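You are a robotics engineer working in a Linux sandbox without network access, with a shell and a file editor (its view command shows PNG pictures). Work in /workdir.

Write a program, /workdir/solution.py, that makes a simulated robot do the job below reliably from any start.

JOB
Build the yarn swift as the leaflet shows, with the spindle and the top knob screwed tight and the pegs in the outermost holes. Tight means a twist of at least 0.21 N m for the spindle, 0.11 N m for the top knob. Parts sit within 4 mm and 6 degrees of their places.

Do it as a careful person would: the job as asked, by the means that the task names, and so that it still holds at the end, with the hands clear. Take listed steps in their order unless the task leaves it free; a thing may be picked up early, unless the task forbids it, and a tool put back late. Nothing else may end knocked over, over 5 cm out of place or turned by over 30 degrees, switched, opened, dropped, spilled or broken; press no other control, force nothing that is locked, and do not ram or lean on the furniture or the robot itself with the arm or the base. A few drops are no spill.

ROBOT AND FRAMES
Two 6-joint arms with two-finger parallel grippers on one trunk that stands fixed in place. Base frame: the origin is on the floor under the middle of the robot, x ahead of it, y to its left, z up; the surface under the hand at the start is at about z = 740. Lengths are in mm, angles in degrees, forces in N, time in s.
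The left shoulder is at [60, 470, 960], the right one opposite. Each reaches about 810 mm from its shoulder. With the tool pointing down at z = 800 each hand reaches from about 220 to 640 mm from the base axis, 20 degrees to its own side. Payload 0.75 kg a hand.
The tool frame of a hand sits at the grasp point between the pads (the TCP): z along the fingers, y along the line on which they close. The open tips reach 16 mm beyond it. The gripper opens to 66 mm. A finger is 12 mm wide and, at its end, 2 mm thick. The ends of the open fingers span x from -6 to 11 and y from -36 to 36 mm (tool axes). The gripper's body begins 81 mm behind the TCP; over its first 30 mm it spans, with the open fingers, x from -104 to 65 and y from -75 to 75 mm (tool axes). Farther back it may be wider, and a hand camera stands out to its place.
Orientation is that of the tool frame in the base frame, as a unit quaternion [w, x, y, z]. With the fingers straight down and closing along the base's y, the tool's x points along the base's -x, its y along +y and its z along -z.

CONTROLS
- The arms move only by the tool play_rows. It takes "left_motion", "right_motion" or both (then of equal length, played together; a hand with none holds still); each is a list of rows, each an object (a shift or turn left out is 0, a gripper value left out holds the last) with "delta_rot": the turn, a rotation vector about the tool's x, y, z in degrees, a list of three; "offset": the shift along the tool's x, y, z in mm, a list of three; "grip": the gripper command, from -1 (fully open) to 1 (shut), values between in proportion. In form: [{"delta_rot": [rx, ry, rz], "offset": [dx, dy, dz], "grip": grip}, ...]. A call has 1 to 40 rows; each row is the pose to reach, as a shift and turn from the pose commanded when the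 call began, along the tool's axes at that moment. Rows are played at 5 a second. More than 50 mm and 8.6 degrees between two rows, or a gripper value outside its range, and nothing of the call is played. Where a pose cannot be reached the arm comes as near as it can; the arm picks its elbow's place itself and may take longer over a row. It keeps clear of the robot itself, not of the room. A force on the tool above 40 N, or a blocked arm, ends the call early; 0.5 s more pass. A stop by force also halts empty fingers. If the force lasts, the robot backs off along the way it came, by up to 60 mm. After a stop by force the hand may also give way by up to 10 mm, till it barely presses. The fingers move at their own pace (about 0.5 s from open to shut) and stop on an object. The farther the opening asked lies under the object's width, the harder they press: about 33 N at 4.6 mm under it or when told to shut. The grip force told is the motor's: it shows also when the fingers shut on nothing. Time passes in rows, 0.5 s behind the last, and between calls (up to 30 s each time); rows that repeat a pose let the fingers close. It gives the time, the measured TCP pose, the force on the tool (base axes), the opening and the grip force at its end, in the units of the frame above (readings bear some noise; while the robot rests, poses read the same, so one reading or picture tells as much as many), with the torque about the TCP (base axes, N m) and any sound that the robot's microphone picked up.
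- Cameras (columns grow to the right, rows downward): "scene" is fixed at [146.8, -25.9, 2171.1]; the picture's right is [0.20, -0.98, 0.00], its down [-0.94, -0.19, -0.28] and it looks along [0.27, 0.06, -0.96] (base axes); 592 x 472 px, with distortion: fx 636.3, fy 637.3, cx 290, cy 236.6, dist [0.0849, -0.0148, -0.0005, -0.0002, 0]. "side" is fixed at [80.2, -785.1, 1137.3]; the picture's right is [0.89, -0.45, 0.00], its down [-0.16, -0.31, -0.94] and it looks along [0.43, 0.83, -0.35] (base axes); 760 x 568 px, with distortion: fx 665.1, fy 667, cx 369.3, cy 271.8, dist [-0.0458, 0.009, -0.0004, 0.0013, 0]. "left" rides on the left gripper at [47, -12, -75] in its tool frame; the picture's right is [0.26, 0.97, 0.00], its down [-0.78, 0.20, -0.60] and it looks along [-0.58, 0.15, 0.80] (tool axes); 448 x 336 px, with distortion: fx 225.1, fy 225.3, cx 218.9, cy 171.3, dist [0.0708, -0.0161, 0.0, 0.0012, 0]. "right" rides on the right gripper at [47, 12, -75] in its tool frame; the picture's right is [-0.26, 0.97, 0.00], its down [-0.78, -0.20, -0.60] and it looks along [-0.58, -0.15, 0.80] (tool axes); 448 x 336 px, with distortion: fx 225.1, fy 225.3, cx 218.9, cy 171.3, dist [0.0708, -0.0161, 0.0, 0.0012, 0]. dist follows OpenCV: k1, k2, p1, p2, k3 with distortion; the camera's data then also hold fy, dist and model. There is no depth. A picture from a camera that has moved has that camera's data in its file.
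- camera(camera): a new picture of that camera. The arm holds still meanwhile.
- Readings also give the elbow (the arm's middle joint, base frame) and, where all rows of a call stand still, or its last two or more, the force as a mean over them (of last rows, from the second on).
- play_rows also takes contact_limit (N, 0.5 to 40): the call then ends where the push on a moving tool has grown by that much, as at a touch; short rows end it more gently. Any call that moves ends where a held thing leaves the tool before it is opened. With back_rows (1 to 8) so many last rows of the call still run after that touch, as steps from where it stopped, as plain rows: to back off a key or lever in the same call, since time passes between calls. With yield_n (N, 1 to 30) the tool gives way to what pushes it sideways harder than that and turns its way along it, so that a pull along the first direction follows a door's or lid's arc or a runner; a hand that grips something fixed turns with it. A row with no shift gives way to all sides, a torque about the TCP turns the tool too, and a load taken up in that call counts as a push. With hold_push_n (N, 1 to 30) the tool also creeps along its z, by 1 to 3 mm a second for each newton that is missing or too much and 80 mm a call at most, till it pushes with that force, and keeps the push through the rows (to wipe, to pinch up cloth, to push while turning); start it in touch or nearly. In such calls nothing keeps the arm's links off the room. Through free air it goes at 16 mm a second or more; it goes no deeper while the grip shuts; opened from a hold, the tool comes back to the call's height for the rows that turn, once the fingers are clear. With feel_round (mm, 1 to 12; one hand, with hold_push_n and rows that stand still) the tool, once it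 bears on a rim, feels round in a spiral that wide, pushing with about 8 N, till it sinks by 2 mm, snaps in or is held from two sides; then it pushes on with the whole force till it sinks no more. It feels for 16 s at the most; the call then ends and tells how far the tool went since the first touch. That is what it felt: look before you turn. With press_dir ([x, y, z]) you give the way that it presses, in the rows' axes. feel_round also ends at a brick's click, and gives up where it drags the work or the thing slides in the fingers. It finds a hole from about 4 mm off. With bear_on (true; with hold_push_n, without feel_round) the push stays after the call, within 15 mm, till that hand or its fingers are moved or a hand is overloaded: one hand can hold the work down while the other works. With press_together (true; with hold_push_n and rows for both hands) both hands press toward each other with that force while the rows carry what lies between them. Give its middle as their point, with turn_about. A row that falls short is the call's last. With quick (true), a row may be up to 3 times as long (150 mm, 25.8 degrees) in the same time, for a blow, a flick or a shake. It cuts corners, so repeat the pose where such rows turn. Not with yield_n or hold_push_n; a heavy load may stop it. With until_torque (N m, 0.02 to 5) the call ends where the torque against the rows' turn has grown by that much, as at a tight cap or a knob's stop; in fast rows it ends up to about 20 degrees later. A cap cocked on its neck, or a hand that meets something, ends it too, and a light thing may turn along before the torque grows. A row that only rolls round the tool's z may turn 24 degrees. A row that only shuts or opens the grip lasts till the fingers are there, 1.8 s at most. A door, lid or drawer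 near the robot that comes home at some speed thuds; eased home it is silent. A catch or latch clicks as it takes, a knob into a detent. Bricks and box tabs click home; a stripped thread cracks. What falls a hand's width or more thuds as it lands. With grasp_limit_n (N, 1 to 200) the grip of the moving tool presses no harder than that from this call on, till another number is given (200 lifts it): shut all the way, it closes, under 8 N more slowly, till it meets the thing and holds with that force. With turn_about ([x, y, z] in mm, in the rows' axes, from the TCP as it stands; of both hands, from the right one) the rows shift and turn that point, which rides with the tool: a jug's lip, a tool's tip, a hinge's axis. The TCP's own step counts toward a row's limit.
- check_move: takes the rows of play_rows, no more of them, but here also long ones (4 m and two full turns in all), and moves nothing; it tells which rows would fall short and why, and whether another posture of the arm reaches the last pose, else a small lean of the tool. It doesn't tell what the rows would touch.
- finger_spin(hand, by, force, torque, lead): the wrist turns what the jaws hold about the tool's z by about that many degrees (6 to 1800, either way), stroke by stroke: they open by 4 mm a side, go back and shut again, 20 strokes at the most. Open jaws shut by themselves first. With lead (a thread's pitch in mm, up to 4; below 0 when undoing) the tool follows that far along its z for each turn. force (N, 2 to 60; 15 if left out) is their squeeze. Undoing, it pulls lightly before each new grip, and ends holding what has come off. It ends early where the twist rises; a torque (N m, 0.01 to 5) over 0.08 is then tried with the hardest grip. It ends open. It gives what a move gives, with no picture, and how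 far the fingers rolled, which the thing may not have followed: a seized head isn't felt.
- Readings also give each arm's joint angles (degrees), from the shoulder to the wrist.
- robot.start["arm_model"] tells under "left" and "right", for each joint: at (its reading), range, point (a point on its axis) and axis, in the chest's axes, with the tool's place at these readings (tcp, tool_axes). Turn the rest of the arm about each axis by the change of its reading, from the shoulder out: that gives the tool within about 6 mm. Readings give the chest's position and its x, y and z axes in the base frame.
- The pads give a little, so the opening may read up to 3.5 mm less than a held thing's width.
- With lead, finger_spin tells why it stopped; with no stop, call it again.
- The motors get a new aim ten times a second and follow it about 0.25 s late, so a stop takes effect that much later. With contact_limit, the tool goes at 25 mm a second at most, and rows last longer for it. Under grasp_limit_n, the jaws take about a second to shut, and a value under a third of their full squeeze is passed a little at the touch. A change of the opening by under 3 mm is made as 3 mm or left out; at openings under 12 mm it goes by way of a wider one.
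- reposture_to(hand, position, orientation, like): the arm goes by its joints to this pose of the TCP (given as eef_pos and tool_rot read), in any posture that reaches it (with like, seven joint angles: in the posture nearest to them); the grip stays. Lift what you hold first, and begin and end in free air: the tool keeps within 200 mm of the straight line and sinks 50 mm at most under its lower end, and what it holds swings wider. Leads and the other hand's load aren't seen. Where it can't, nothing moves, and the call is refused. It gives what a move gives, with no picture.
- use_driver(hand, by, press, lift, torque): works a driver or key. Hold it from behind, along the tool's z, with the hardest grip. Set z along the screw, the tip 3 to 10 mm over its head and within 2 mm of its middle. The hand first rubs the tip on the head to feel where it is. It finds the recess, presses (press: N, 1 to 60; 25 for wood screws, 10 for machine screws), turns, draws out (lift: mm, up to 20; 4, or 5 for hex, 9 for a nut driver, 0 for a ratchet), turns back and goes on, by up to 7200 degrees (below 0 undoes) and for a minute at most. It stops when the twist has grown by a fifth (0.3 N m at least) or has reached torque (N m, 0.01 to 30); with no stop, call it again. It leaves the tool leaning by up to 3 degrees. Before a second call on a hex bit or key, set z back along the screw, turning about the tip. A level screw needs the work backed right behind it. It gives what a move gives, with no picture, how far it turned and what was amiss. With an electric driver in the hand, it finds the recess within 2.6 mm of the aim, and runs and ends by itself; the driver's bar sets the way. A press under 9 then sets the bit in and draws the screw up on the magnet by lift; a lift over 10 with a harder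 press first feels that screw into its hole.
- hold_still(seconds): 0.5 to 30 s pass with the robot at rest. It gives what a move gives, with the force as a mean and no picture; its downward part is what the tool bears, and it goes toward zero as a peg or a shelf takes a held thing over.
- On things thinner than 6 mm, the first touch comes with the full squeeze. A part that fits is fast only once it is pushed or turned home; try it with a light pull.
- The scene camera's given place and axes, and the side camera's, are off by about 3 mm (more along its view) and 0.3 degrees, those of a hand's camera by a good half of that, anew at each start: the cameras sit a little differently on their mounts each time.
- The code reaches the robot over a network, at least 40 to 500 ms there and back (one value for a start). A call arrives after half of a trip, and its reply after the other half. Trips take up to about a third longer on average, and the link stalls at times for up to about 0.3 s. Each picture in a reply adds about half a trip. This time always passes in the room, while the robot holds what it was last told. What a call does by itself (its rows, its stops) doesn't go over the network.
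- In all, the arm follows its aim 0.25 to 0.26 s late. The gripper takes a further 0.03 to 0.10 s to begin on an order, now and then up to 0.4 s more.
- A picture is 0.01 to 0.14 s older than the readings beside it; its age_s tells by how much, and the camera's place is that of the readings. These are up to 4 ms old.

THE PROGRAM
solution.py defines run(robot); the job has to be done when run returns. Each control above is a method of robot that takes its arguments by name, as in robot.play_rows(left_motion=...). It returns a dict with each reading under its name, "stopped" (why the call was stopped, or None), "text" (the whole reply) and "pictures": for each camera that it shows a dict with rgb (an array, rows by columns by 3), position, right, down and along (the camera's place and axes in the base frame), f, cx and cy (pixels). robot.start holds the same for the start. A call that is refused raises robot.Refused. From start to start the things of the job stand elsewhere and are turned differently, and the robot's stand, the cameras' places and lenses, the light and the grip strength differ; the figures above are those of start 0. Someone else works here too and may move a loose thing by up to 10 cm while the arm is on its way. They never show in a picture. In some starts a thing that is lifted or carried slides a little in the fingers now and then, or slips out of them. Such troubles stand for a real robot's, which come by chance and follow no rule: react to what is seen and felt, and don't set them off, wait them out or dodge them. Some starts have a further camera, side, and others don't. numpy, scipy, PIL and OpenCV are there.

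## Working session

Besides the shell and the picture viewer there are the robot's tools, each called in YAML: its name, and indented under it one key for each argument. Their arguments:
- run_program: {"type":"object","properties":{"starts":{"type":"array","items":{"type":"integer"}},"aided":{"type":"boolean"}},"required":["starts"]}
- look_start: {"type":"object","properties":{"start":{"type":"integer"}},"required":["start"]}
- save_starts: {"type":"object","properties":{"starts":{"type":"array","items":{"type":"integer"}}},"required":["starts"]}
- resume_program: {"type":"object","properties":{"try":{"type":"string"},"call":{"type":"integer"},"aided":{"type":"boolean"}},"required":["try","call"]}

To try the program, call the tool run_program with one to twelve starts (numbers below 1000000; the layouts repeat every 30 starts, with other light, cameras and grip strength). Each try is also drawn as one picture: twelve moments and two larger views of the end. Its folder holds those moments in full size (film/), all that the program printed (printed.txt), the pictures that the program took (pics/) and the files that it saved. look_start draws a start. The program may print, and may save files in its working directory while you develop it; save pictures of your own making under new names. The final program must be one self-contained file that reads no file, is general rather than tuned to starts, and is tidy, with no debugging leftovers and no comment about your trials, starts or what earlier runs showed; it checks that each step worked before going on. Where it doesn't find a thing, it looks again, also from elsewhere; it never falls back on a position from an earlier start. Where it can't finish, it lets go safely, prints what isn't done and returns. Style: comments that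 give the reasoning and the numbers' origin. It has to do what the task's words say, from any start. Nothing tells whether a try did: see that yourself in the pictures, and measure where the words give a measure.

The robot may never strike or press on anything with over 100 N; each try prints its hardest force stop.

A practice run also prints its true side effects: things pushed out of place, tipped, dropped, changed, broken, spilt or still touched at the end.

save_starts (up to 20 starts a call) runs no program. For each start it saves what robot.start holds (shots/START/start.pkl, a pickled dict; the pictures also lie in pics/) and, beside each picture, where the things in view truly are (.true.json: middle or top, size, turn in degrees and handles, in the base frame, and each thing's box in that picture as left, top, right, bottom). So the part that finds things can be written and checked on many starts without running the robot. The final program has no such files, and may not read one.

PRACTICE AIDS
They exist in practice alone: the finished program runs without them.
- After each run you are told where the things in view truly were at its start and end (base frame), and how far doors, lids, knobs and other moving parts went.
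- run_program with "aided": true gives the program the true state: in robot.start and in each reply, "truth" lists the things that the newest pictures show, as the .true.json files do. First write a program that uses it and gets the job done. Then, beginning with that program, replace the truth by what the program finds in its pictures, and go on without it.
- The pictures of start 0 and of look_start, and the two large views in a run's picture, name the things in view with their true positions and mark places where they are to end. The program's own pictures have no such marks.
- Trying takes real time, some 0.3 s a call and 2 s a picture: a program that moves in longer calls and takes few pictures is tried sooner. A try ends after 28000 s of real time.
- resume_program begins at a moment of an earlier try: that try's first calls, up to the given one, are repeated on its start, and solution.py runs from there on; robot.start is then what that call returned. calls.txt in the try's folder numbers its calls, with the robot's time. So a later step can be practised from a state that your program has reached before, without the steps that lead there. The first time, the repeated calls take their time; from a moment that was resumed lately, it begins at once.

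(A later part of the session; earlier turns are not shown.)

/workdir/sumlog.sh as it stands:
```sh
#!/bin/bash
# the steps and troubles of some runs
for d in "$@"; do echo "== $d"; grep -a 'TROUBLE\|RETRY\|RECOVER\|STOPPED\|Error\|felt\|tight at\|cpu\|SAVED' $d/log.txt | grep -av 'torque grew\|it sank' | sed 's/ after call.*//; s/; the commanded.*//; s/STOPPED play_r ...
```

run_program:
  starts: [14,0,3,7,13,19]

```text
start 14: the program ran to its end; ended at 786 s after 298 calls; force stops 0; side effects: none; picture: runs/031_start14/film.png
truly, at the start (base frame, mm): swift base bar middle [447.0, 10.0, 752.0], turned 81.0 degrees; swift foot bar middle [362.0, 363.0, 752.0], turned 93.0 degrees; spacer middle [544.0, 177.0, 750.0], turned -22.0 degrees; thick washer middle [368.0, -287.0, 744.0], turned 44.0 degrees; swift arm middle [271.0, -216.0, 749.0], turned -88.0 degrees; swift arm middle [270.0, 250.0, 749.0], turned -97.0 degrees; thick washer middle [532.0, -76.0, 744.0], turned 16.0 degrees; yarn peg middle [550.0, -234.0, 807.0], turned -120.0 degrees; yarn peg middle [526.0, -275.0, 807.0], turned -120.0 degrees; yarn peg middle [502.0, -317.0, 807.0], turned -120.0 degrees; yarn peg middle [478.0, -358.0, 807.0], turned -120.0 degrees; spindle middle [454.0, 194.0, 755.0], turned -7.0 degrees; top knob middle [555.0, 340.0, 752.0], turned -82.0 degrees; peg block middle [514.0, -296.0, 755.0], turned -120.0 degrees
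truly, at the end (base frame, mm): swift base bar middle [440.0, 109.0, 752.0], turned -151.0 degrees; swift foot bar middle [440.0, 109.0, 752.0], turned -61.0 degrees; spacer middle [440.0, 110.0, 796.0], turned 18.0 degrees; thick washer middle [368.0, -287.0, 744.0], turned 44.0 degrees; swift arm middle [365.0, 52.0, 773.0], turned 85.0 degrees; swift arm middle [270.0, 250.0, 749.0], turned -97.0 degrees; thick washer middle [440.0, 110.0, 810.0], turned 32.0 degrees; yarn peg middle [550.0, -234.0, 807.0], turned -120.0 degrees; yarn peg middle [526.0, -275.0, 807.0], turned -120.0 degrees; yarn peg middle [502.0, -317.0, 807.0], turned -120.0 degrees; yarn peg middle [478.0, -358.0, 807.0], turned -120.0 degrees; spindle middle [440.0, 109.0, 798.0], turned 34.0 degrees; top knob middle [555.0, 340.0, 752.0], turned -82.0 degrees; cork brake ring middle [328.0, -680.0, 744.0], turned -90.0 degrees; cork brake ring middle [358.0, -600.0, 744.0], turned -90.0 degrees; yarn guide post middle [458.0, -690.0, 808.0], turned -90.0 degrees
Stopped because the swift is not seen. Not done: fit the dark arm, fit the light arm, fit the washer, fit the knob, fit the peg, fit the peg, fit the peg, fit the peg.

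start 0: the program ran to its end; ended at 969 s after 487 calls; force stops 0; side effects: none; picture: runs/031_start0/film.png
truly, at the start (base frame, mm): swift base bar middle [537.0, -28.0, 752.0], turned -5.0 degrees; swift foot bar middle [411.0, 321.0, 752.0], turned -95.0 degrees; spacer middle [605.0, 277.0, 750.0], turned -145.0 degrees; thick washer middle [575.0, -128.0, 744.0], turned -133.0 degrees; swift arm middle [320.0, -199.0, 749.0], turned -97.0 degrees; swift arm middle [315.0, 267.0, 749.0], turned -92.0 degrees; thick washer middle [477.0, 124.0, 744.0], turned 101.0 degrees; yarn peg middle [486.0, -227.0, 807.0], turned -100.0 degrees; yarn peg middle [478.0, -274.0, 807.0], turned -100.0 degrees; yarn peg middle [470.0, -321.0, 807.0], turned -100.0 degrees; yarn peg middle [462.0, -369.0, 807.0], turned -100.0 degrees; spindle middle [685.0, 126.0, 755.0], turned -85.0 degrees; top knob middle [514.0, 465.0, 752.0], turned -21.0 degrees; spindle block middle [518.0, 390.0, 754.0], turned -90.0 degrees; peg block middle [474.0, -298.0, 755.0], turned -100.0 degrees
truly, at the end (base frame, mm): swift base bar middle [485.0, 156.0, 752.0], turned 41.0 degrees; swift foot bar middle [485.0, 156.0, 752.0], turned -48.0 degrees; spacer middle [485.0, 157.0, 796.0], turned -135.0 degrees; thick washer middle [485.0, 156.0, 836.0], turned 147.0 degrees; swift arm middle [485.0, 157.0, 823.0], turned -65.0 degrees; swift arm middle [485.0, 156.0, 823.0], turned 26.0 degrees; thick washer middle [485.0, 156.0, 810.0], turned 104.0 degrees; yarn peg middle [486.0, -227.0, 807.0], turned -100.0 degrees; yarn peg middle [478.0, -274.0, 807.0], turned -100.0 degrees; yarn peg middle [470.0, -321.0, 807.0], turned -100.0 degrees; yarn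 peg middle [462.0, -369.0, 807.0], turned -100.0 degrees; spindle middle [485.0, 156.0, 798.0], turned -20.0 degrees; top knob middle [511.0, 457.0, 754.0], turned -10.0 degrees; cork brake ring middle [378.0, -680.0, 744.0], turned -90.0 degrees; cork brake ring middle [408.0, -600.0, 744.0], turned -90.0 degrees; cork brake ring middle [378.0, -520.0, 744.0], turned -90.0 degrees
Stopped because the knob is not where it was. Not done: fit the knob, fit the peg, fit the peg, fit the peg, fit the peg.

start 3: the program ran to its end; ended at 710 s after 334 calls; force stops 0; side effects: none; picture: runs/031_start3/film.png
truly, at the start (base frame, mm): swift base bar middle [458.0, 289.0, 752.0], turned -90.0 degrees; swift foot bar middle [366.0, 305.0, 752.0], turned 91.0 degrees; spacer middle [511.0, 100.0, 750.0], turned 42.0 degrees; thick washer middle [590.0, -80.0, 744.0], turned -142.0 degrees; swift arm middle [362.0, -174.0, 749.0], turned -90.0 degrees; swift arm middle [250.0, 247.0, 749.0], turned -92.0 degrees; thick washer middle [611.0, 210.0, 744.0], turned -94.0 degrees; yarn peg middle [435.0, -100.0, 807.0], turned -64.0 degrees; yarn peg middle [456.0, -144.0, 807.0], turned -64.0 degrees; yarn peg middle [477.0, -187.0, 807.0], turned -64.0 degrees; yarn peg middle [498.0, -230.0, 807.0], turned -64.0 degrees; spindle middle [612.0, 497.0, 755.0], turned -73.0 degrees; top knob middle [330.0, 473.0, 752.0], turned -140.0 degrees; peg block middle [467.0, -165.0, 755.0], turned -64.0 degrees; spindle block middle [468.0, 490.0, 754.0], turned -90.0 degrees
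truly, at the end (base frame, mm): swift base bar middle [446.0, 195.0, 752.0], turned -90.0 degrees; swift foot bar middle [446.0, 195.0, 752.0], turned -180.0 degrees; spacer middle [446.0, 195.0, 796.0], turned 28.0 degrees; thick washer middle [622.0, 0.0, 744.0], turned -142.0 degrees; swift arm middle [446.0, 195.0, 823.0], turned 43.0 degrees; swift arm middle [446.0, 195.0, 823.0], turned -47.0 degrees; thick washer middle [446.0, 194.0, 810.0], turned -97.0 degrees; yarn peg middle [435.0, -100.0, 807.0], turned -64.0 degrees; yarn peg middle [456.0, -144.0, 807.0], turned -64.0 degrees; yarn peg middle [477.0, -187.0, 807.0], turned -64.0 degrees; yarn peg middle [498.0, -230.0, 807.0], turned -64.0 degrees; spindle middle [446.0, 195.0, 798.0], turned -170.0 degrees; top knob middle [330.0, 473.0, 752.0], turned -140.0 degrees; cork brake ring middle [328.0, -580.0, 744.0], turned -90.0 degrees; yarn guide post middle [458.0, -590.0, 808.0], turned -90.0 degrees; cork brake ring middle [358.0, -500.0, 744.0], turned -90.0 degrees
Stopped because no hand can take the washer to its place. Not done: fit the washer, fit the knob, fit the peg, fit the peg, fit the peg, fit the peg.

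start 7: the program ran to its end; ended at 1410 s after 690 calls; force stops 0; side effects: none; picture: runs/031_start7/film.png
truly, at the start (base frame, mm): swift base bar middle [429.0, 100.0, 752.0], turned 98.0 degrees; swift foot bar middle [382.0, 441.0, 752.0], turned 90.0 degrees; spacer middle [529.0, 362.0, 750.0], turned 110.0 degrees; thick washer middle [511.0, 9.0, 744.0], turned 164.0 degrees; swift arm middle [256.0, -131.0, 749.0], turned -86.0 degrees; swift arm middle [286.0, 304.0, 749.0], turned -77.0 degrees; thick washer middle [515.0, 177.0, 744.0], turned 148.0 degrees; yarn peg middle [411.0, -106.0, 807.0], turned -69.0 degrees; yarn peg middle [428.0, -151.0, 807.0], turned -69.0 degrees; yarn peg middle [446.0, -196.0, 807.0], turned -69.0 degrees; yarn peg middle [463.0, -240.0, 807.0], turned -69.0 degrees; spindle middle [606.0, 451.0, 755.0], turned -52.0 degrees; top knob middle [584.0, 265.0, 752.0], turned 64.0 degrees; peg block middle [437.0, -173.0, 755.0], turned -69.0 degrees; spindle block middle [468.0, 490.0, 754.0], turned -90.0 degrees
truly, at the end (base frame, mm): swift base bar middle [398.0, 124.0, 752.0], turned 68.0 degrees; swift foot bar middle [398.0, 124.0, 752.0], turned -22.0 degrees; spacer middle [398.0, 124.0, 796.0], turned 63.0 degrees; thick washer middle [398.0, 124.0, 836.0], turned -76.0 degrees; swift arm middle [398.0, 124.0, 823.0], turned 88.0 degrees; swift arm middle [398.0, 124.0, 823.0], turned 178.0 degrees; thick washer middle [398.0, 124.0, 810.0], turned -81.0 degrees; yarn peg middle [390.0, -57.0, 876.0], turned -77.0 degrees; yarn peg middle [217.0, 131.0, 876.0], turned -136.0 degrees; yarn peg middle [578.0, 117.0, 876.0], turned 131.0 degrees; yarn peg middle [405.0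, 305.0, 876.0], turned 119.0 degrees; spindle middle [398.0, 124.0, 798.0], turned 171.0 degrees; top knob middle [398.0, 124.0, 853.0], turned 78.0 degrees; cork brake ring middle [328.0, -580.0, 744.0], turned -90.0 degrees; yarn guide post middle [458.0, -590.0, 808.0], turned -90.0 degrees; cork brake ring middle [358.0, -500.0, 744.0], turned -90.0 degrees
The swift is built.

start 13: the program ran to its end; ended at 1004 s after 499 calls; force stops 16, the hardest at 40 N; side effects: ys knob is still touched; picture: runs/031_start13/film.png
truly, at the start (base frame, mm): swift base bar middle [498.0, 59.0, 752.0], turned -25.0 degrees; swift foot bar middle [346.0, 313.0, 752.0], turned -86.0 degrees; spacer middle [441.0, 314.0, 750.0], turned 158.0 degrees; thick washer middle [394.0, -110.0, 744.0], turned 86.0 degrees; swift arm middle [280.0, -220.0, 749.0], turned -90.0 degrees; swift arm middle [255.0, 199.0, 749.0], turned -88.0 degrees; thick washer middle [501.0, -103.0, 744.0], turned -140.0 degrees; yarn peg middle [345.0, -227.0, 807.0], turned -81.0 degrees; yarn peg middle [353.0, -275.0, 807.0], turned -81.0 degrees; yarn peg middle [361.0, -322.0, 807.0], turned -81.0 degrees; yarn peg middle [368.0, -369.0, 807.0], turned -81.0 degrees; spindle middle [445.0, 228.0, 755.0], turned 146.0 degrees; top knob middle [674.0, 275.0, 752.0], turned -27.0 degrees; peg block middle [357.0, -298.0, 755.0], turned -81.0 degrees; spindle block middle [468.0, 390.0, 754.0], turned -90.0 degrees; steel rod middle [536.0, -528.0, 836.0], turned -90.0 degrees
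truly, at the end (base frame, mm): swift base bar middle [433.0, 112.0, 764.0], turned 125.0 degrees; swift foot bar middle [432.0, 112.0, 764.0], turned 35.0 degrees; spacer middle [435.0, 108.0, 808.0], turned -84.0 degrees; thick washer middle [438.0, 105.0, 848.0], turned 167.0 degrees; swift arm middle [437.0, 106.0, 835.0], turned -8.0 degrees; swift arm middle [437.0, 106.0, 835.0], turned 81.0 degrees; thick washer middle [436.0, 107.0, 822.0], turned -36.0 degrees; yarn peg middle [345.0, -227.0, 807.0], turned -81.0 degrees; yarn peg middle [353.0, -275.0, 807.0], turned -81.0 degrees; yarn peg middle [361.0, -322.0, 807.0], turned -81.0 degrees; yarn peg middle [368.0, -369.0, 807.0], turned -81.0 degrees; spindle middle [435.0, 108.0, 810.0], turned -122.0 degrees; top knob middle [439.0, 103.0, 872.0], turned -55.0 degrees; spindle block middle [468.0, 390.0, 754.0], turned -90.0 degrees; cork brake ring middle [328.0, -680.0, 744.0], turned -90.0 degrees; yarn guide post middle [458.0, -690.0, 808.0], turned -90.0 degrees
Stopped because a move was stopped: stopped in row 2 (left hand): the force on the tool passed its limit at 40 N (the readings are from after the stop); the commanded pose is now the measured one. Not done: fit the knob, fit the peg, fit the peg, fit the peg, fit the peg.

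start 19: the program ran to its end; ended at 1113 s after 466 calls; force stops 0; side effects: none; picture: runs/031_start19/film.png
truly, at the start (base frame, mm): swift base bar middle [532.0, -159.0, 752.0], turned -167.0 degrees; swift foot bar middle [351.0, 60.0, 752.0], turned 90.0 degrees; spacer middle [604.0, 319.0, 750.0], turned 8.0 degrees; thick washer middle [708.0, -254.0, 744.0], turned -89.0 degrees; swift arm middle [267.0, -265.0, 749.0], turned 96.0 degrees; swift arm middle [262.0, 204.0, 749.0], turned 82.0 degrees; thick washer middle [535.0, 29.0, 744.0], turned 12.0 degrees; yarn peg middle [424.0, -261.0, 807.0], turned -69.0 degrees; yarn peg middle [441.0, -306.0, 807.0], turned -69.0 degrees; yarn peg middle [459.0, -350.0, 807.0], turned -69.0 degrees; yarn peg middle [477.0, -395.0, 807.0], turned -69.0 degrees; spindle middle [509.0, 265.0, 755.0], turned -101.0 degrees; top knob middle [569.0, 181.0, 752.0], turned 23.0 degrees; peg block middle [450.0, -328.0, 755.0], turned -69.0 degrees; steel rod middle [536.0, -528.0, 836.0], turned -90.0 degrees; cork brake ring middle [328.0, -520.0, 744.0], turned -90.0 degrees
truly, at the end (base frame, mm): swift base bar middle [438.0, 113.0, 752.0], turned -92.0 degrees; swift foot bar middle [438.0, 113.0, 752.0], turned 179.0 degrees; spacer middle [439.0, 113.0, 796.0], turned -70.0 degrees; thick washer middle [708.0, -254.0, 744.0], turned -89.0 degrees; swift arm middle [458.0, 158.0, 781.0], turned -179.0 degrees; swift arm middle [262.0, 204.0, 749.0], turned 82.0 degrees; thick washer middle [438.0, 113.0, 810.0], turned 28.0 degrees; yarn peg middle [424.0, -261.0, 807.0], turned -69.0 degrees; yarn peg middle [441.0, -306.0, 807.0], turned -69.0 degrees; yarn peg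 middle [459.0, -350.0, 807.0], turned -69.0 degrees; yarn peg middle [477.0, -395.0, 807.0], turned -69.0 degrees; spindle middle [438.0, 113.0, 798.0], turned 19.0 degrees; top knob middle [569.0, 183.0, 752.0], turned 22.0 degrees; cork brake ring middle [328.0, -680.0, 744.0], turned -90.0 degrees; cork brake ring middle [358.0, -600.0, 744.0], turned -90.0 degrees; yarn guide post middle [458.0, -690.0, 808.0], turned -90.0 degrees
Stopped because no hand can take the dark arm to its place. Not done: fit the dark arm, fit the light arm, fit the washer, fit the knob, fit the peg, fit the peg, fit the peg, fit the peg.
```

```bash
cd /workdir; ./sumlog.sh runs/031_start{14,0,3,7,13,19} | cut -c1-260 | awk '!seen[substr($0,index($0,"]"))]++ || /==/ || /_/' | head -150
```

```text
== runs/031_start14
basebar_24 footbar_45 spindle_71 spindle_screw_95 
  [173 447] tight at 5.15
spacer_176 
  [196 500] felt [ 1.52 -3.77 -1.46]
washer_205 darkarm_232 
  [245 598] RETRY the dark arm or its place is not seen as expected
  [249 606] TROUBLE dark arm the dark arm or its place is not seen as expected
darkarm_259 
  [277 684] felt [ 2.9   1.55 29.71]
  [280 702] felt [-0.   -5.75 16.17]
  [283 723] felt [ 9.23  6.89 10.39]
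  [285 738] felt [ 5.14 -2.39 -1.05]
  [290 745] TROUBLE dark arm the dark arm is not seen on the swift
  [295 758] TROUBLE dark arm the swift is not seen
  [298 758] cpu 69.45
== runs/031_start0
basebar_24 
  [50 110]  row 6 (left hand): the held thing left the tool
  [50 110] TROUBLE base bar a move was stopped: stopped in row 6 (left hand): the held thing left the tool
basebar_55 footbar_76 spindle_102 spindle_screw_149 
  [229 509] TROUBLE spindle the spindle is not seen on the swift
spindle_screw_234 
  [248 542] tight at 5.17
spacer_251 washer_278 darkarm_305 lightarm_347 
  [379 763] felt [-1.97  0.58  9.53]
washer_387 knob_432 
  [436 867] TROUBLE knob the knob is not where it was
knob_441 
  [450 890] RETRY a pose is out of the left hand's reach
  [450 890] TROUBLE knob a pose is out of the left hand's reach
  [458 902] RECOVER the knob is not where it was
knob_460 
knob_467 
knob_474 
knob_481 
  [487 969] cpu 50.74
== runs/031_start3
basebar_24 footbar_44 spindle_70 spindle_screw_97 
  [172 389] tight at 4.94
spacer_175 washer_202 
  [222 472] felt [-2.18  0.52 27.68]
darkarm_231 
  [268 568] felt [-5.18  1.48 27.61]
  [271 588] felt [ 1.28 -3.3  25.26]
lightarm_279 
  [313 659] felt [ 2.27 -0.58  5.69]
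washer_321 
  [325 683] TROUBLE washer the washer is not where it was
washer_330 
  [330 694] TROUBLE washer no hand can take the washer to its place
washer_331 
washer_332 
washer_333 
washer_334 
  [334 694] cpu 50.42
== runs/031_start7
basebar_24 
  [30 84] TROUBLE base bar the washer is not between the jaws
basebar_35 footbar_54 spindle_95 spindle_screw_138 
  [215 494] tight at 5.18
spacer_218 
  [236 535] felt [ 0.26 -0.08 -0.89]
washer_245 darkarm_269 
  [309 665] felt [-6.54  0.32 -0.03]
lightarm_317 washer_354 
  [374 790] felt [1.49 2.46 0.05]
knob_383 
  [403 853] felt [ 6.1  -5.03 -1.49]
knob_screw_412 
  [485 1078] tight at 101.13
peg_488 peg_513 peg_538 peg_579 
  [612 1301] RETRY the peg has caught on the rim of its hole
  [621 1313] RETRY the peg does not go into its place
  [632 1326] TROUBLE peg the peg has caught on the rim of its hole
peg_642 
  [690 1410] cpu 70.05
== runs/031_start13
basebar_24 footbar_45 
  [64 142] felt [ 0.68 -0.76  0.32]
spindle_72 spindle_screw_96 
  [168 389] tight at 4.79
spacer_171 washer_197 
  [214 484] felt [ 5.42  6.78 39.11]
  [217 505] felt [ 2.98  4.27 38.77]
  [219 523] felt [ 2.46  3.39 38.49]
  [220 525] RETRY the washer does not go into its place
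  [223 532] RETRY a line leaves the right hand's reach
  [223 532] RETRY a pose is out of the right hand's reach
  [223 532] TROUBLE washer a pose is out of the right hand's reach
washer_232 
washer_239 darkarm_264 lightarm_311 
  [341 752] felt [ 1.34 -1.69  8.52]
washer_349 knob_388 
knob_437 
  [459 940] TROUBLE knob a line leaves the left hand's reach
  [461 942] RECOVER a line leaves the left hand's reach
knob_464 
  [476 972]  row 13 (left hand): the force on the tool passed its limit at 40 N (the readings are from after the stop)
  [476 972] RECOVER a move was stopped: stopped in row 13 (left hand): the force on the tool passed its limit at 40 N (the readings are from after the s
  [478 976]  row 10 (left hand): the force on the tool passed its limit at 40 N (the readings are from after the stop)
  [478 976] RECOVER a move was stopped: stopped in row 10 (left hand): the force on the tool passed its limit at 40 N (the readings are from after the s
  [480 979]  row 6 (left hand): the force on the tool passed its limit at 40 N (the readings are from after the stop)
  [480 979] RECOVER a move was stopped: stopped in row 6 (left hand): the force on the tool passed its limit at 40 N (the readings are from after the st
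  [482 982]  row 3 (left hand): the force on the tool passed its limit at 40 N (the readings are from after the stop)
  [482 982] TROUBLE knob a move was stopped: stopped in row 3 (left hand): the force on the tool passed its limit at 40 N (the readings are from after t
  [484 984] RECOVER a move was stopped: stopped in row 3 (left hand): the force on the tool passed its limit at 40 N (the readings are from after the st
  [489 991]  row 2 (left hand): the force on the tool passed its limit at 40 N (the readings are from after the stop)
  [489 991] TROUBLE knob a move was stopped: stopped in row 2 (left hand): the force on the tool passed its limit at 40 N (the readings are from after t
  [491 993] RECOVER a move was stopped: stopped in row 2 (left hand): the force on the tool passed its limit at 40 N (the readings are from after the st
  [494 997]  row 4 (left hand): the force on the tool passed its limit at 40 N (the readings are from after the stop)
  [494 997] RECOVER a move was stopped: stopped in row 4 (left hand): the force on the tool passed its limit at 40 N (the readings are from after the st
  [496 1000] RECOVER a move was stopped: stopped in row 2 (left hand): the force on the tool passed its limit at 40 N (the readings are from after the s
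  [497 1001] RECOVER a move was stopped: stopped in row 3 (left hand): the force on the tool passed its limit at 40 N (the readings are from after the s
  [499 1004] cpu 55.45
== runs/031_start19
basebar_24 footbar_68 spindle_94 
  [114 220] felt [-9.72  3.59  0.38]
spindle_screw_122 
  [189 417] tight at 5.37
spacer_192 
  [213 459] felt [ 0.91 -1.32 -0.42]
washer_221 darkarm_245 
  [285 600] felt [ 2.55 -0.3  34.75]
  [287 618] felt [ 0.58 -0.28 34.86]
  [288 620] RETRY the dark arm does not go into its place
  [298 646] felt [ 3.07  1.49 36.61]
  [300 660] felt [-2.96 -5.65 36.67]
  [311 687] felt [ 3.29  1.28 37.  ]
  [313 705] felt [ 6.53 -0.33 36.94]
  [314 707] TROUBLE dark arm the dark arm does not go into its place
darkarm_329 
darkarm_360 
  [384 886] felt [ 2.51 -2.86 35.42]
  [386 905] felt [10.88  2.53 34.2 ]
  [397 932] felt [ 4.13  2.21 36.5 ]
  [399 946] felt [-11.64 -11.03  35.91]
darkarm_415 
darkarm_447 
  [461 1103]  row 13 (left hand): the held thing left the tool
  [461 1103] RETRY a move was stopped: stopped in row 13 (left hand): the held thing left the tool
  [461 1103] TROUBLE dark arm a move was stopped: stopped in row 13 (left hand): the held thing left the tool
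darkarm_466 
  [466 1113] TROUBLE dark arm no hand can take the dark arm to its place
  [466 1113] cpu 55.35
```

```bash
cd /workdir; ls; wc -l src/*; ls runs | tail -20; cat src/a_geometry.py
```

```text
ba.pkl
ba.py
build.py
dev_log.py
dev_resume.py
devtools.py
dry.sh
ed.py
fingfit.py
fitter.py
geo.py
kfit.py
kin.py
lib.py
lib0.py
mont.py
off
old_g_hands.py
pics
pnp.py
pnp0.pkl
replay.py
resume.sh
runs
shapes.py
shots
solution.py
src
src_ctx3
start0
sumlog.sh
t1.py
t10.py
t11.py
t12.py
t13.py
t14.py
t15.py
t16.py
t17.py
t18.py
t2.py
t3.py
t4.py
t5.py
t6.py
t7.py
t8.py
t9.py
tr.py
tw.py
v
x1.py
x2.py
x3.py
x4.py
x5.py
x6.py
x7.py
x8.py
x9.py
xlib.py
   206 src/a_geometry.py
   288 src/b_vision.py
   154 src/c_world.py
   189 src/d_arm.py
   162 src/e_cell.py
   261 src/f_survey.py
   186 src/g_grips.py
   204 src/h_hands.py
   212 src/i_fits.py
   234 src/j_job.py
  2096 total
020_start6
021_start6
022_start6
023_start6
024_start6
025_start6
026_start14
026_start6
027_start14
027_start6
028_start14
028_start6
029_start6
030_start6
031_start0
031_start13
031_start14
031_start19
031_start3
031_start7
import collections
import contextlib
import functools
import itertools
import math

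import cv2
import numpy as np
from scipy.spatial import ConvexHull
from scipy.spatial.transform import Rotation

# Lengths are in mm, angles in degrees, poses are 4 x 4 matrices in the base frame.

# ---------------------------------------------------------------- geometry

UP = np.array([0.0, 0.0, 1.0])
inverse = np.linalg.inv


def rot(vector):
    return cv2.Rodrigues(np.radians(np.asarray(vector, float)))[0]


def rotvec(matrix):
    return np.degrees(Rotation.from_matrix(matrix).as_rotvec())


def pose(place=(0, 0, 0), axes=np.eye(3)):
    result = np.eye(4)
    result[:3, :3], result[:3, 3] = axes, place
    return result


def spin(angle):
    return pose(axes=rot([0, 0, angle]))


def apply(T, points):
    return np.asarray(points, float) @ T[:3, :3].T + T[:3, 3]


def raised(T, height):
    return pose(UP * height) @ T


def nudge(T, step, about):
    """T shifted by step[:3] and turned by the rotation vector step[3:] about a point."""
    turn = rot(step[3:])
    return pose(about + step[:3] - turn @ about, turn) @ T


def unit(v):
    return v / np.linalg.norm(v, axis=-1, keepdims=True)


def norm(v):
    return float(np.linalg.norm(v))


def first(option):
    return option[0]


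def apart(A, B):
    return norm(A[:3, 3] - B[:3, 3]), norm(rotvec(A[:3, :3].T @ B[:3, :3]))


def between(A, B, share):
    return pose(A[:3, 3] + share * (B[:3, 3] - A[:3, 3]), A[:3, :3] @ rot(share * rotvec(A[:3, :3].T @ B[:3, :3])))


def heading(v):
    return math.degrees(math.atan2(v[1], v[0]))


def bearing(angle):
    return rot([0, 0, angle])[:, 0]


def wrap(angle, period=360):
    return (angle + period / 2) % period - period / 2


def tilt(T):
    return math.degrees(math.acos(np.clip(T[2, 2], -1, 1)))


TABLE, DARK, LIGHT, WHITE, BLACK, BLUE, BRASS, STEEL, HOLE, ROBOT = range(10)


class Solid:
    """A convex body of one material. One that is not `traced` only hides and obstructs."""

    def __init__(self, corners, material, traced=True):
        corners = np.array(corners, float)
        self.corners = corners[ConvexHull(corners).vertices]
        self.material, self.traced = material, traced
        hull = ConvexHull(self.corners)
        planes, face = np.unique(np.round(hull.equations, 5) + 0.0, axis=0, return_inverse=True)
        face = face.ravel()
        self.normals, self.offsets = planes[:, :3], planes[:, 3]
        # Each edge: its two corners and the two faces that meet in it.
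        self.edges = np.array([(tri[k - 1], tri[k - 2], face[i], face[near[k]])
                               for i, (tri, near) in enumerate(zip(hull.simplices, hull.neighbors))
                               for k in range(3) if face[i] < face[near[k]]])
        self.mid = (self.corners.min(0) + self.corners.max(0)) / 2
        self.radius = np.linalg.norm(self.corners - self.mid, axis=1).max()


def box(xs, ys, zs, material, traced=True):
    return Solid(list(itertools.product(xs, ys, zs)), material, traced)


def lathe(profile, material, x=0, traced=True):
    """A turned body about z, from (diameter, height) pairs."""
    angles = np.arange(24) * np.pi / 12
    return Solid([(x + d / 2 * math.cos(a), d / 2 * math.sin(a), z) for d, z in profile for a in angles],
                 material, traced)


def cylinder(diameter, z0, z1, material, x=0, traced=True):
    return lathe([(diameter, z0), (diameter, z1)], material, x, traced)


def hole(diameter, z, x=0):
    return cylinder(diameter, z - 0.02, z + 0.02, HOLE, x)


def lap_bar(length, width, height, material, notch_up, peg_holes=()):
    """A bar with a half-lap notch, 1.6 mm wider than the bar, and a 9 mm hole in its middle."""
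    ys, notch = (-width / 2, width / 2), width / 2 + 0.8
    zs = (0, height / 2) if notch_up else (height / 2, height)
    return ([box((-length / 2, -notch), ys, (0, height), material),
             box((notch, length / 2), ys, (0, height), material),
             box((-notch, notch), ys, zs, material), hole(9, zs[1])]
            + [hole(12.5, height, side * x) for x in peg_holes for side in (-1, 1)])


# The kit, measured in close hand-camera pictures. A part's origin is the middle of its underside.
PEG_HOLES = (115, 148, 181)
SHAPES = {
    "base bar": lap_bar(250, 44, 24, DARK, True),
    "foot bar": lap_bar(250, 44, 24, LIGHT, False),
    "dark arm": lap_bar(400, 34, 18, DARK, True, PEG_HOLES),
    "light arm": lap_bar(400, 34, 18, LIGHT, False, PEG_HOLES),
    "spindle": [lathe([(5.5, 0), (7.7, 3), (7.7, 18.6)], STEEL), cylinder(29.8, 18.6, 40.6, BRASS),
                lathe([(7.7, 40.6), (7.7, 103), (5, 106)], STEEL)],
    "spacer": [cylinder(26, 0, 20, BLACK)],
    "washer": [cylinder(32, 0, 8, WHITE), hole(9, 8)],
    "knob": [cylinder(16, 0, 12, BRASS), cylinder(29.5, 12, 24, BLACK)],
    "peg": [cylinder(12, 0, 96, LIGHT), lathe([(12, 96), (19, 103.5), (19, 115), (14, 118)], LIGHT)],
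    "peg block": [box((-95, 95), (-28, 28), (0, 30), BLUE)],
    "spindle block": [box((-35, 35), (-35, 35), (0, 28), BLUE), hole(10, 28)],
}
BARS = ("base bar", "foot bar", "dark arm", "light arm")
BLOCK_PEGS = (-72, -24, 24, 72)      # where the pegs stand along their block, 8 mm above the table
TABLE_Z = 740.0
ROD_TOP = 111                        # of the screwed-in spindle, over the table
# The section (x, z) of a leaflet on its stand, with 12 mm to spare; it leans back from its lower edge.
LEAFLET = ((-12, 0), (205, 0), (205, 277), (182, 277))


def finger_shape(side):
    """One finger, its pad in the plane y = 0, as triangulated in the hand camera's pictures."""
    blade = ([(x, side * y, 16) for x in (-1.4, 8.3) for y in (0, 2.2)]
             + [(x, side * y, -42) for x in (-20, 20.3) for y in (5.2, 26)])
    knuckle = [(22 + 9.2 * math.cos(a), side * y, -55 + 9.2 * math.sin(a))
               for a in np.radians(np.arange(0, 360, 45)) for y in (5.5, 23)]
    root = [(x, side * y, z) for x, z in ((-21, -42), (20, -42), (-28, -81), (20, -81)) for y in (5.5, 26)]
    return [Solid(blade, ROBOT), Solid(knuckle, ROBOT, False), Solid(root, ROBOT, False)]


FINGERS = {side: finger_shape(side) for side in (-1, 1)}
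# The gripper's body within the spans that its data give: the finger rails, the mount on the -x side,
# the hand camera on the +x side and the wrist.
HAND_BODY = [box((-38, 38), (-75, 75), (-125, -81), ROBOT, False),
             box((-104, -30), (-30, 30), (-160, -90), ROBOT, False),
             box((30, 65), (-26, 26), (-115, -70), ROBOT, False),
             box((-45, 45), (-45, 45), (-235, -120), ROBOT, False)]
ARM_LINK = box((-35, 35), (-35, 35), (-30, 335), ROBOT, False)
# The robot's deck overhangs the table's near edge; each shoulder stands on a turret.
DECK = [box((-350, 181), (-610, 610), (780, 835), ROBOT, False)] + [
    box((-15, 135), (y - 75, y + 75), (835, 990), ROBOT, False) for y in (-470, 470)]


class Bodies:
    """Posed solids, for clearance checks."""

    def __init__(self, items):
        items = [(s, T) for s, T in items if s.material != HOLE]
        self.corners = [apply(T, s.corners) for s, T in items]
        self.normals = [s.normals @ T[:3, :3].T for s, T in items]
        self.offsets = [s.offsets - n @ T[:3, 3] for (s, T), n in zip(items, self.normals)]
        self.low = np.array([c.min(0) for c in self.corners]).reshape(-1, 3)
        self.high = np.array([c.max(0) for c in self.corners]).reshape(-1, 3)

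    def gap(self, other, limit):
        """A lower bound, by separating faces, of the distance between two sets; `limit` at the most."""
        apart = np.maximum(self.low[:, None] - other.high, other.low - self.high[:, None]).max(2)
        for i, j in zip(*np.nonzero(apart < limit)):
            limit = min(limit, max(apart[i, j],
                                   (other.corners[j] @ self.normals[i].T + self.offsets[i]).min(0).max(),
                                   (self.corners[i] @ other.normals[j].T + other.offsets[j]).min(0).max()))
        return limit
```

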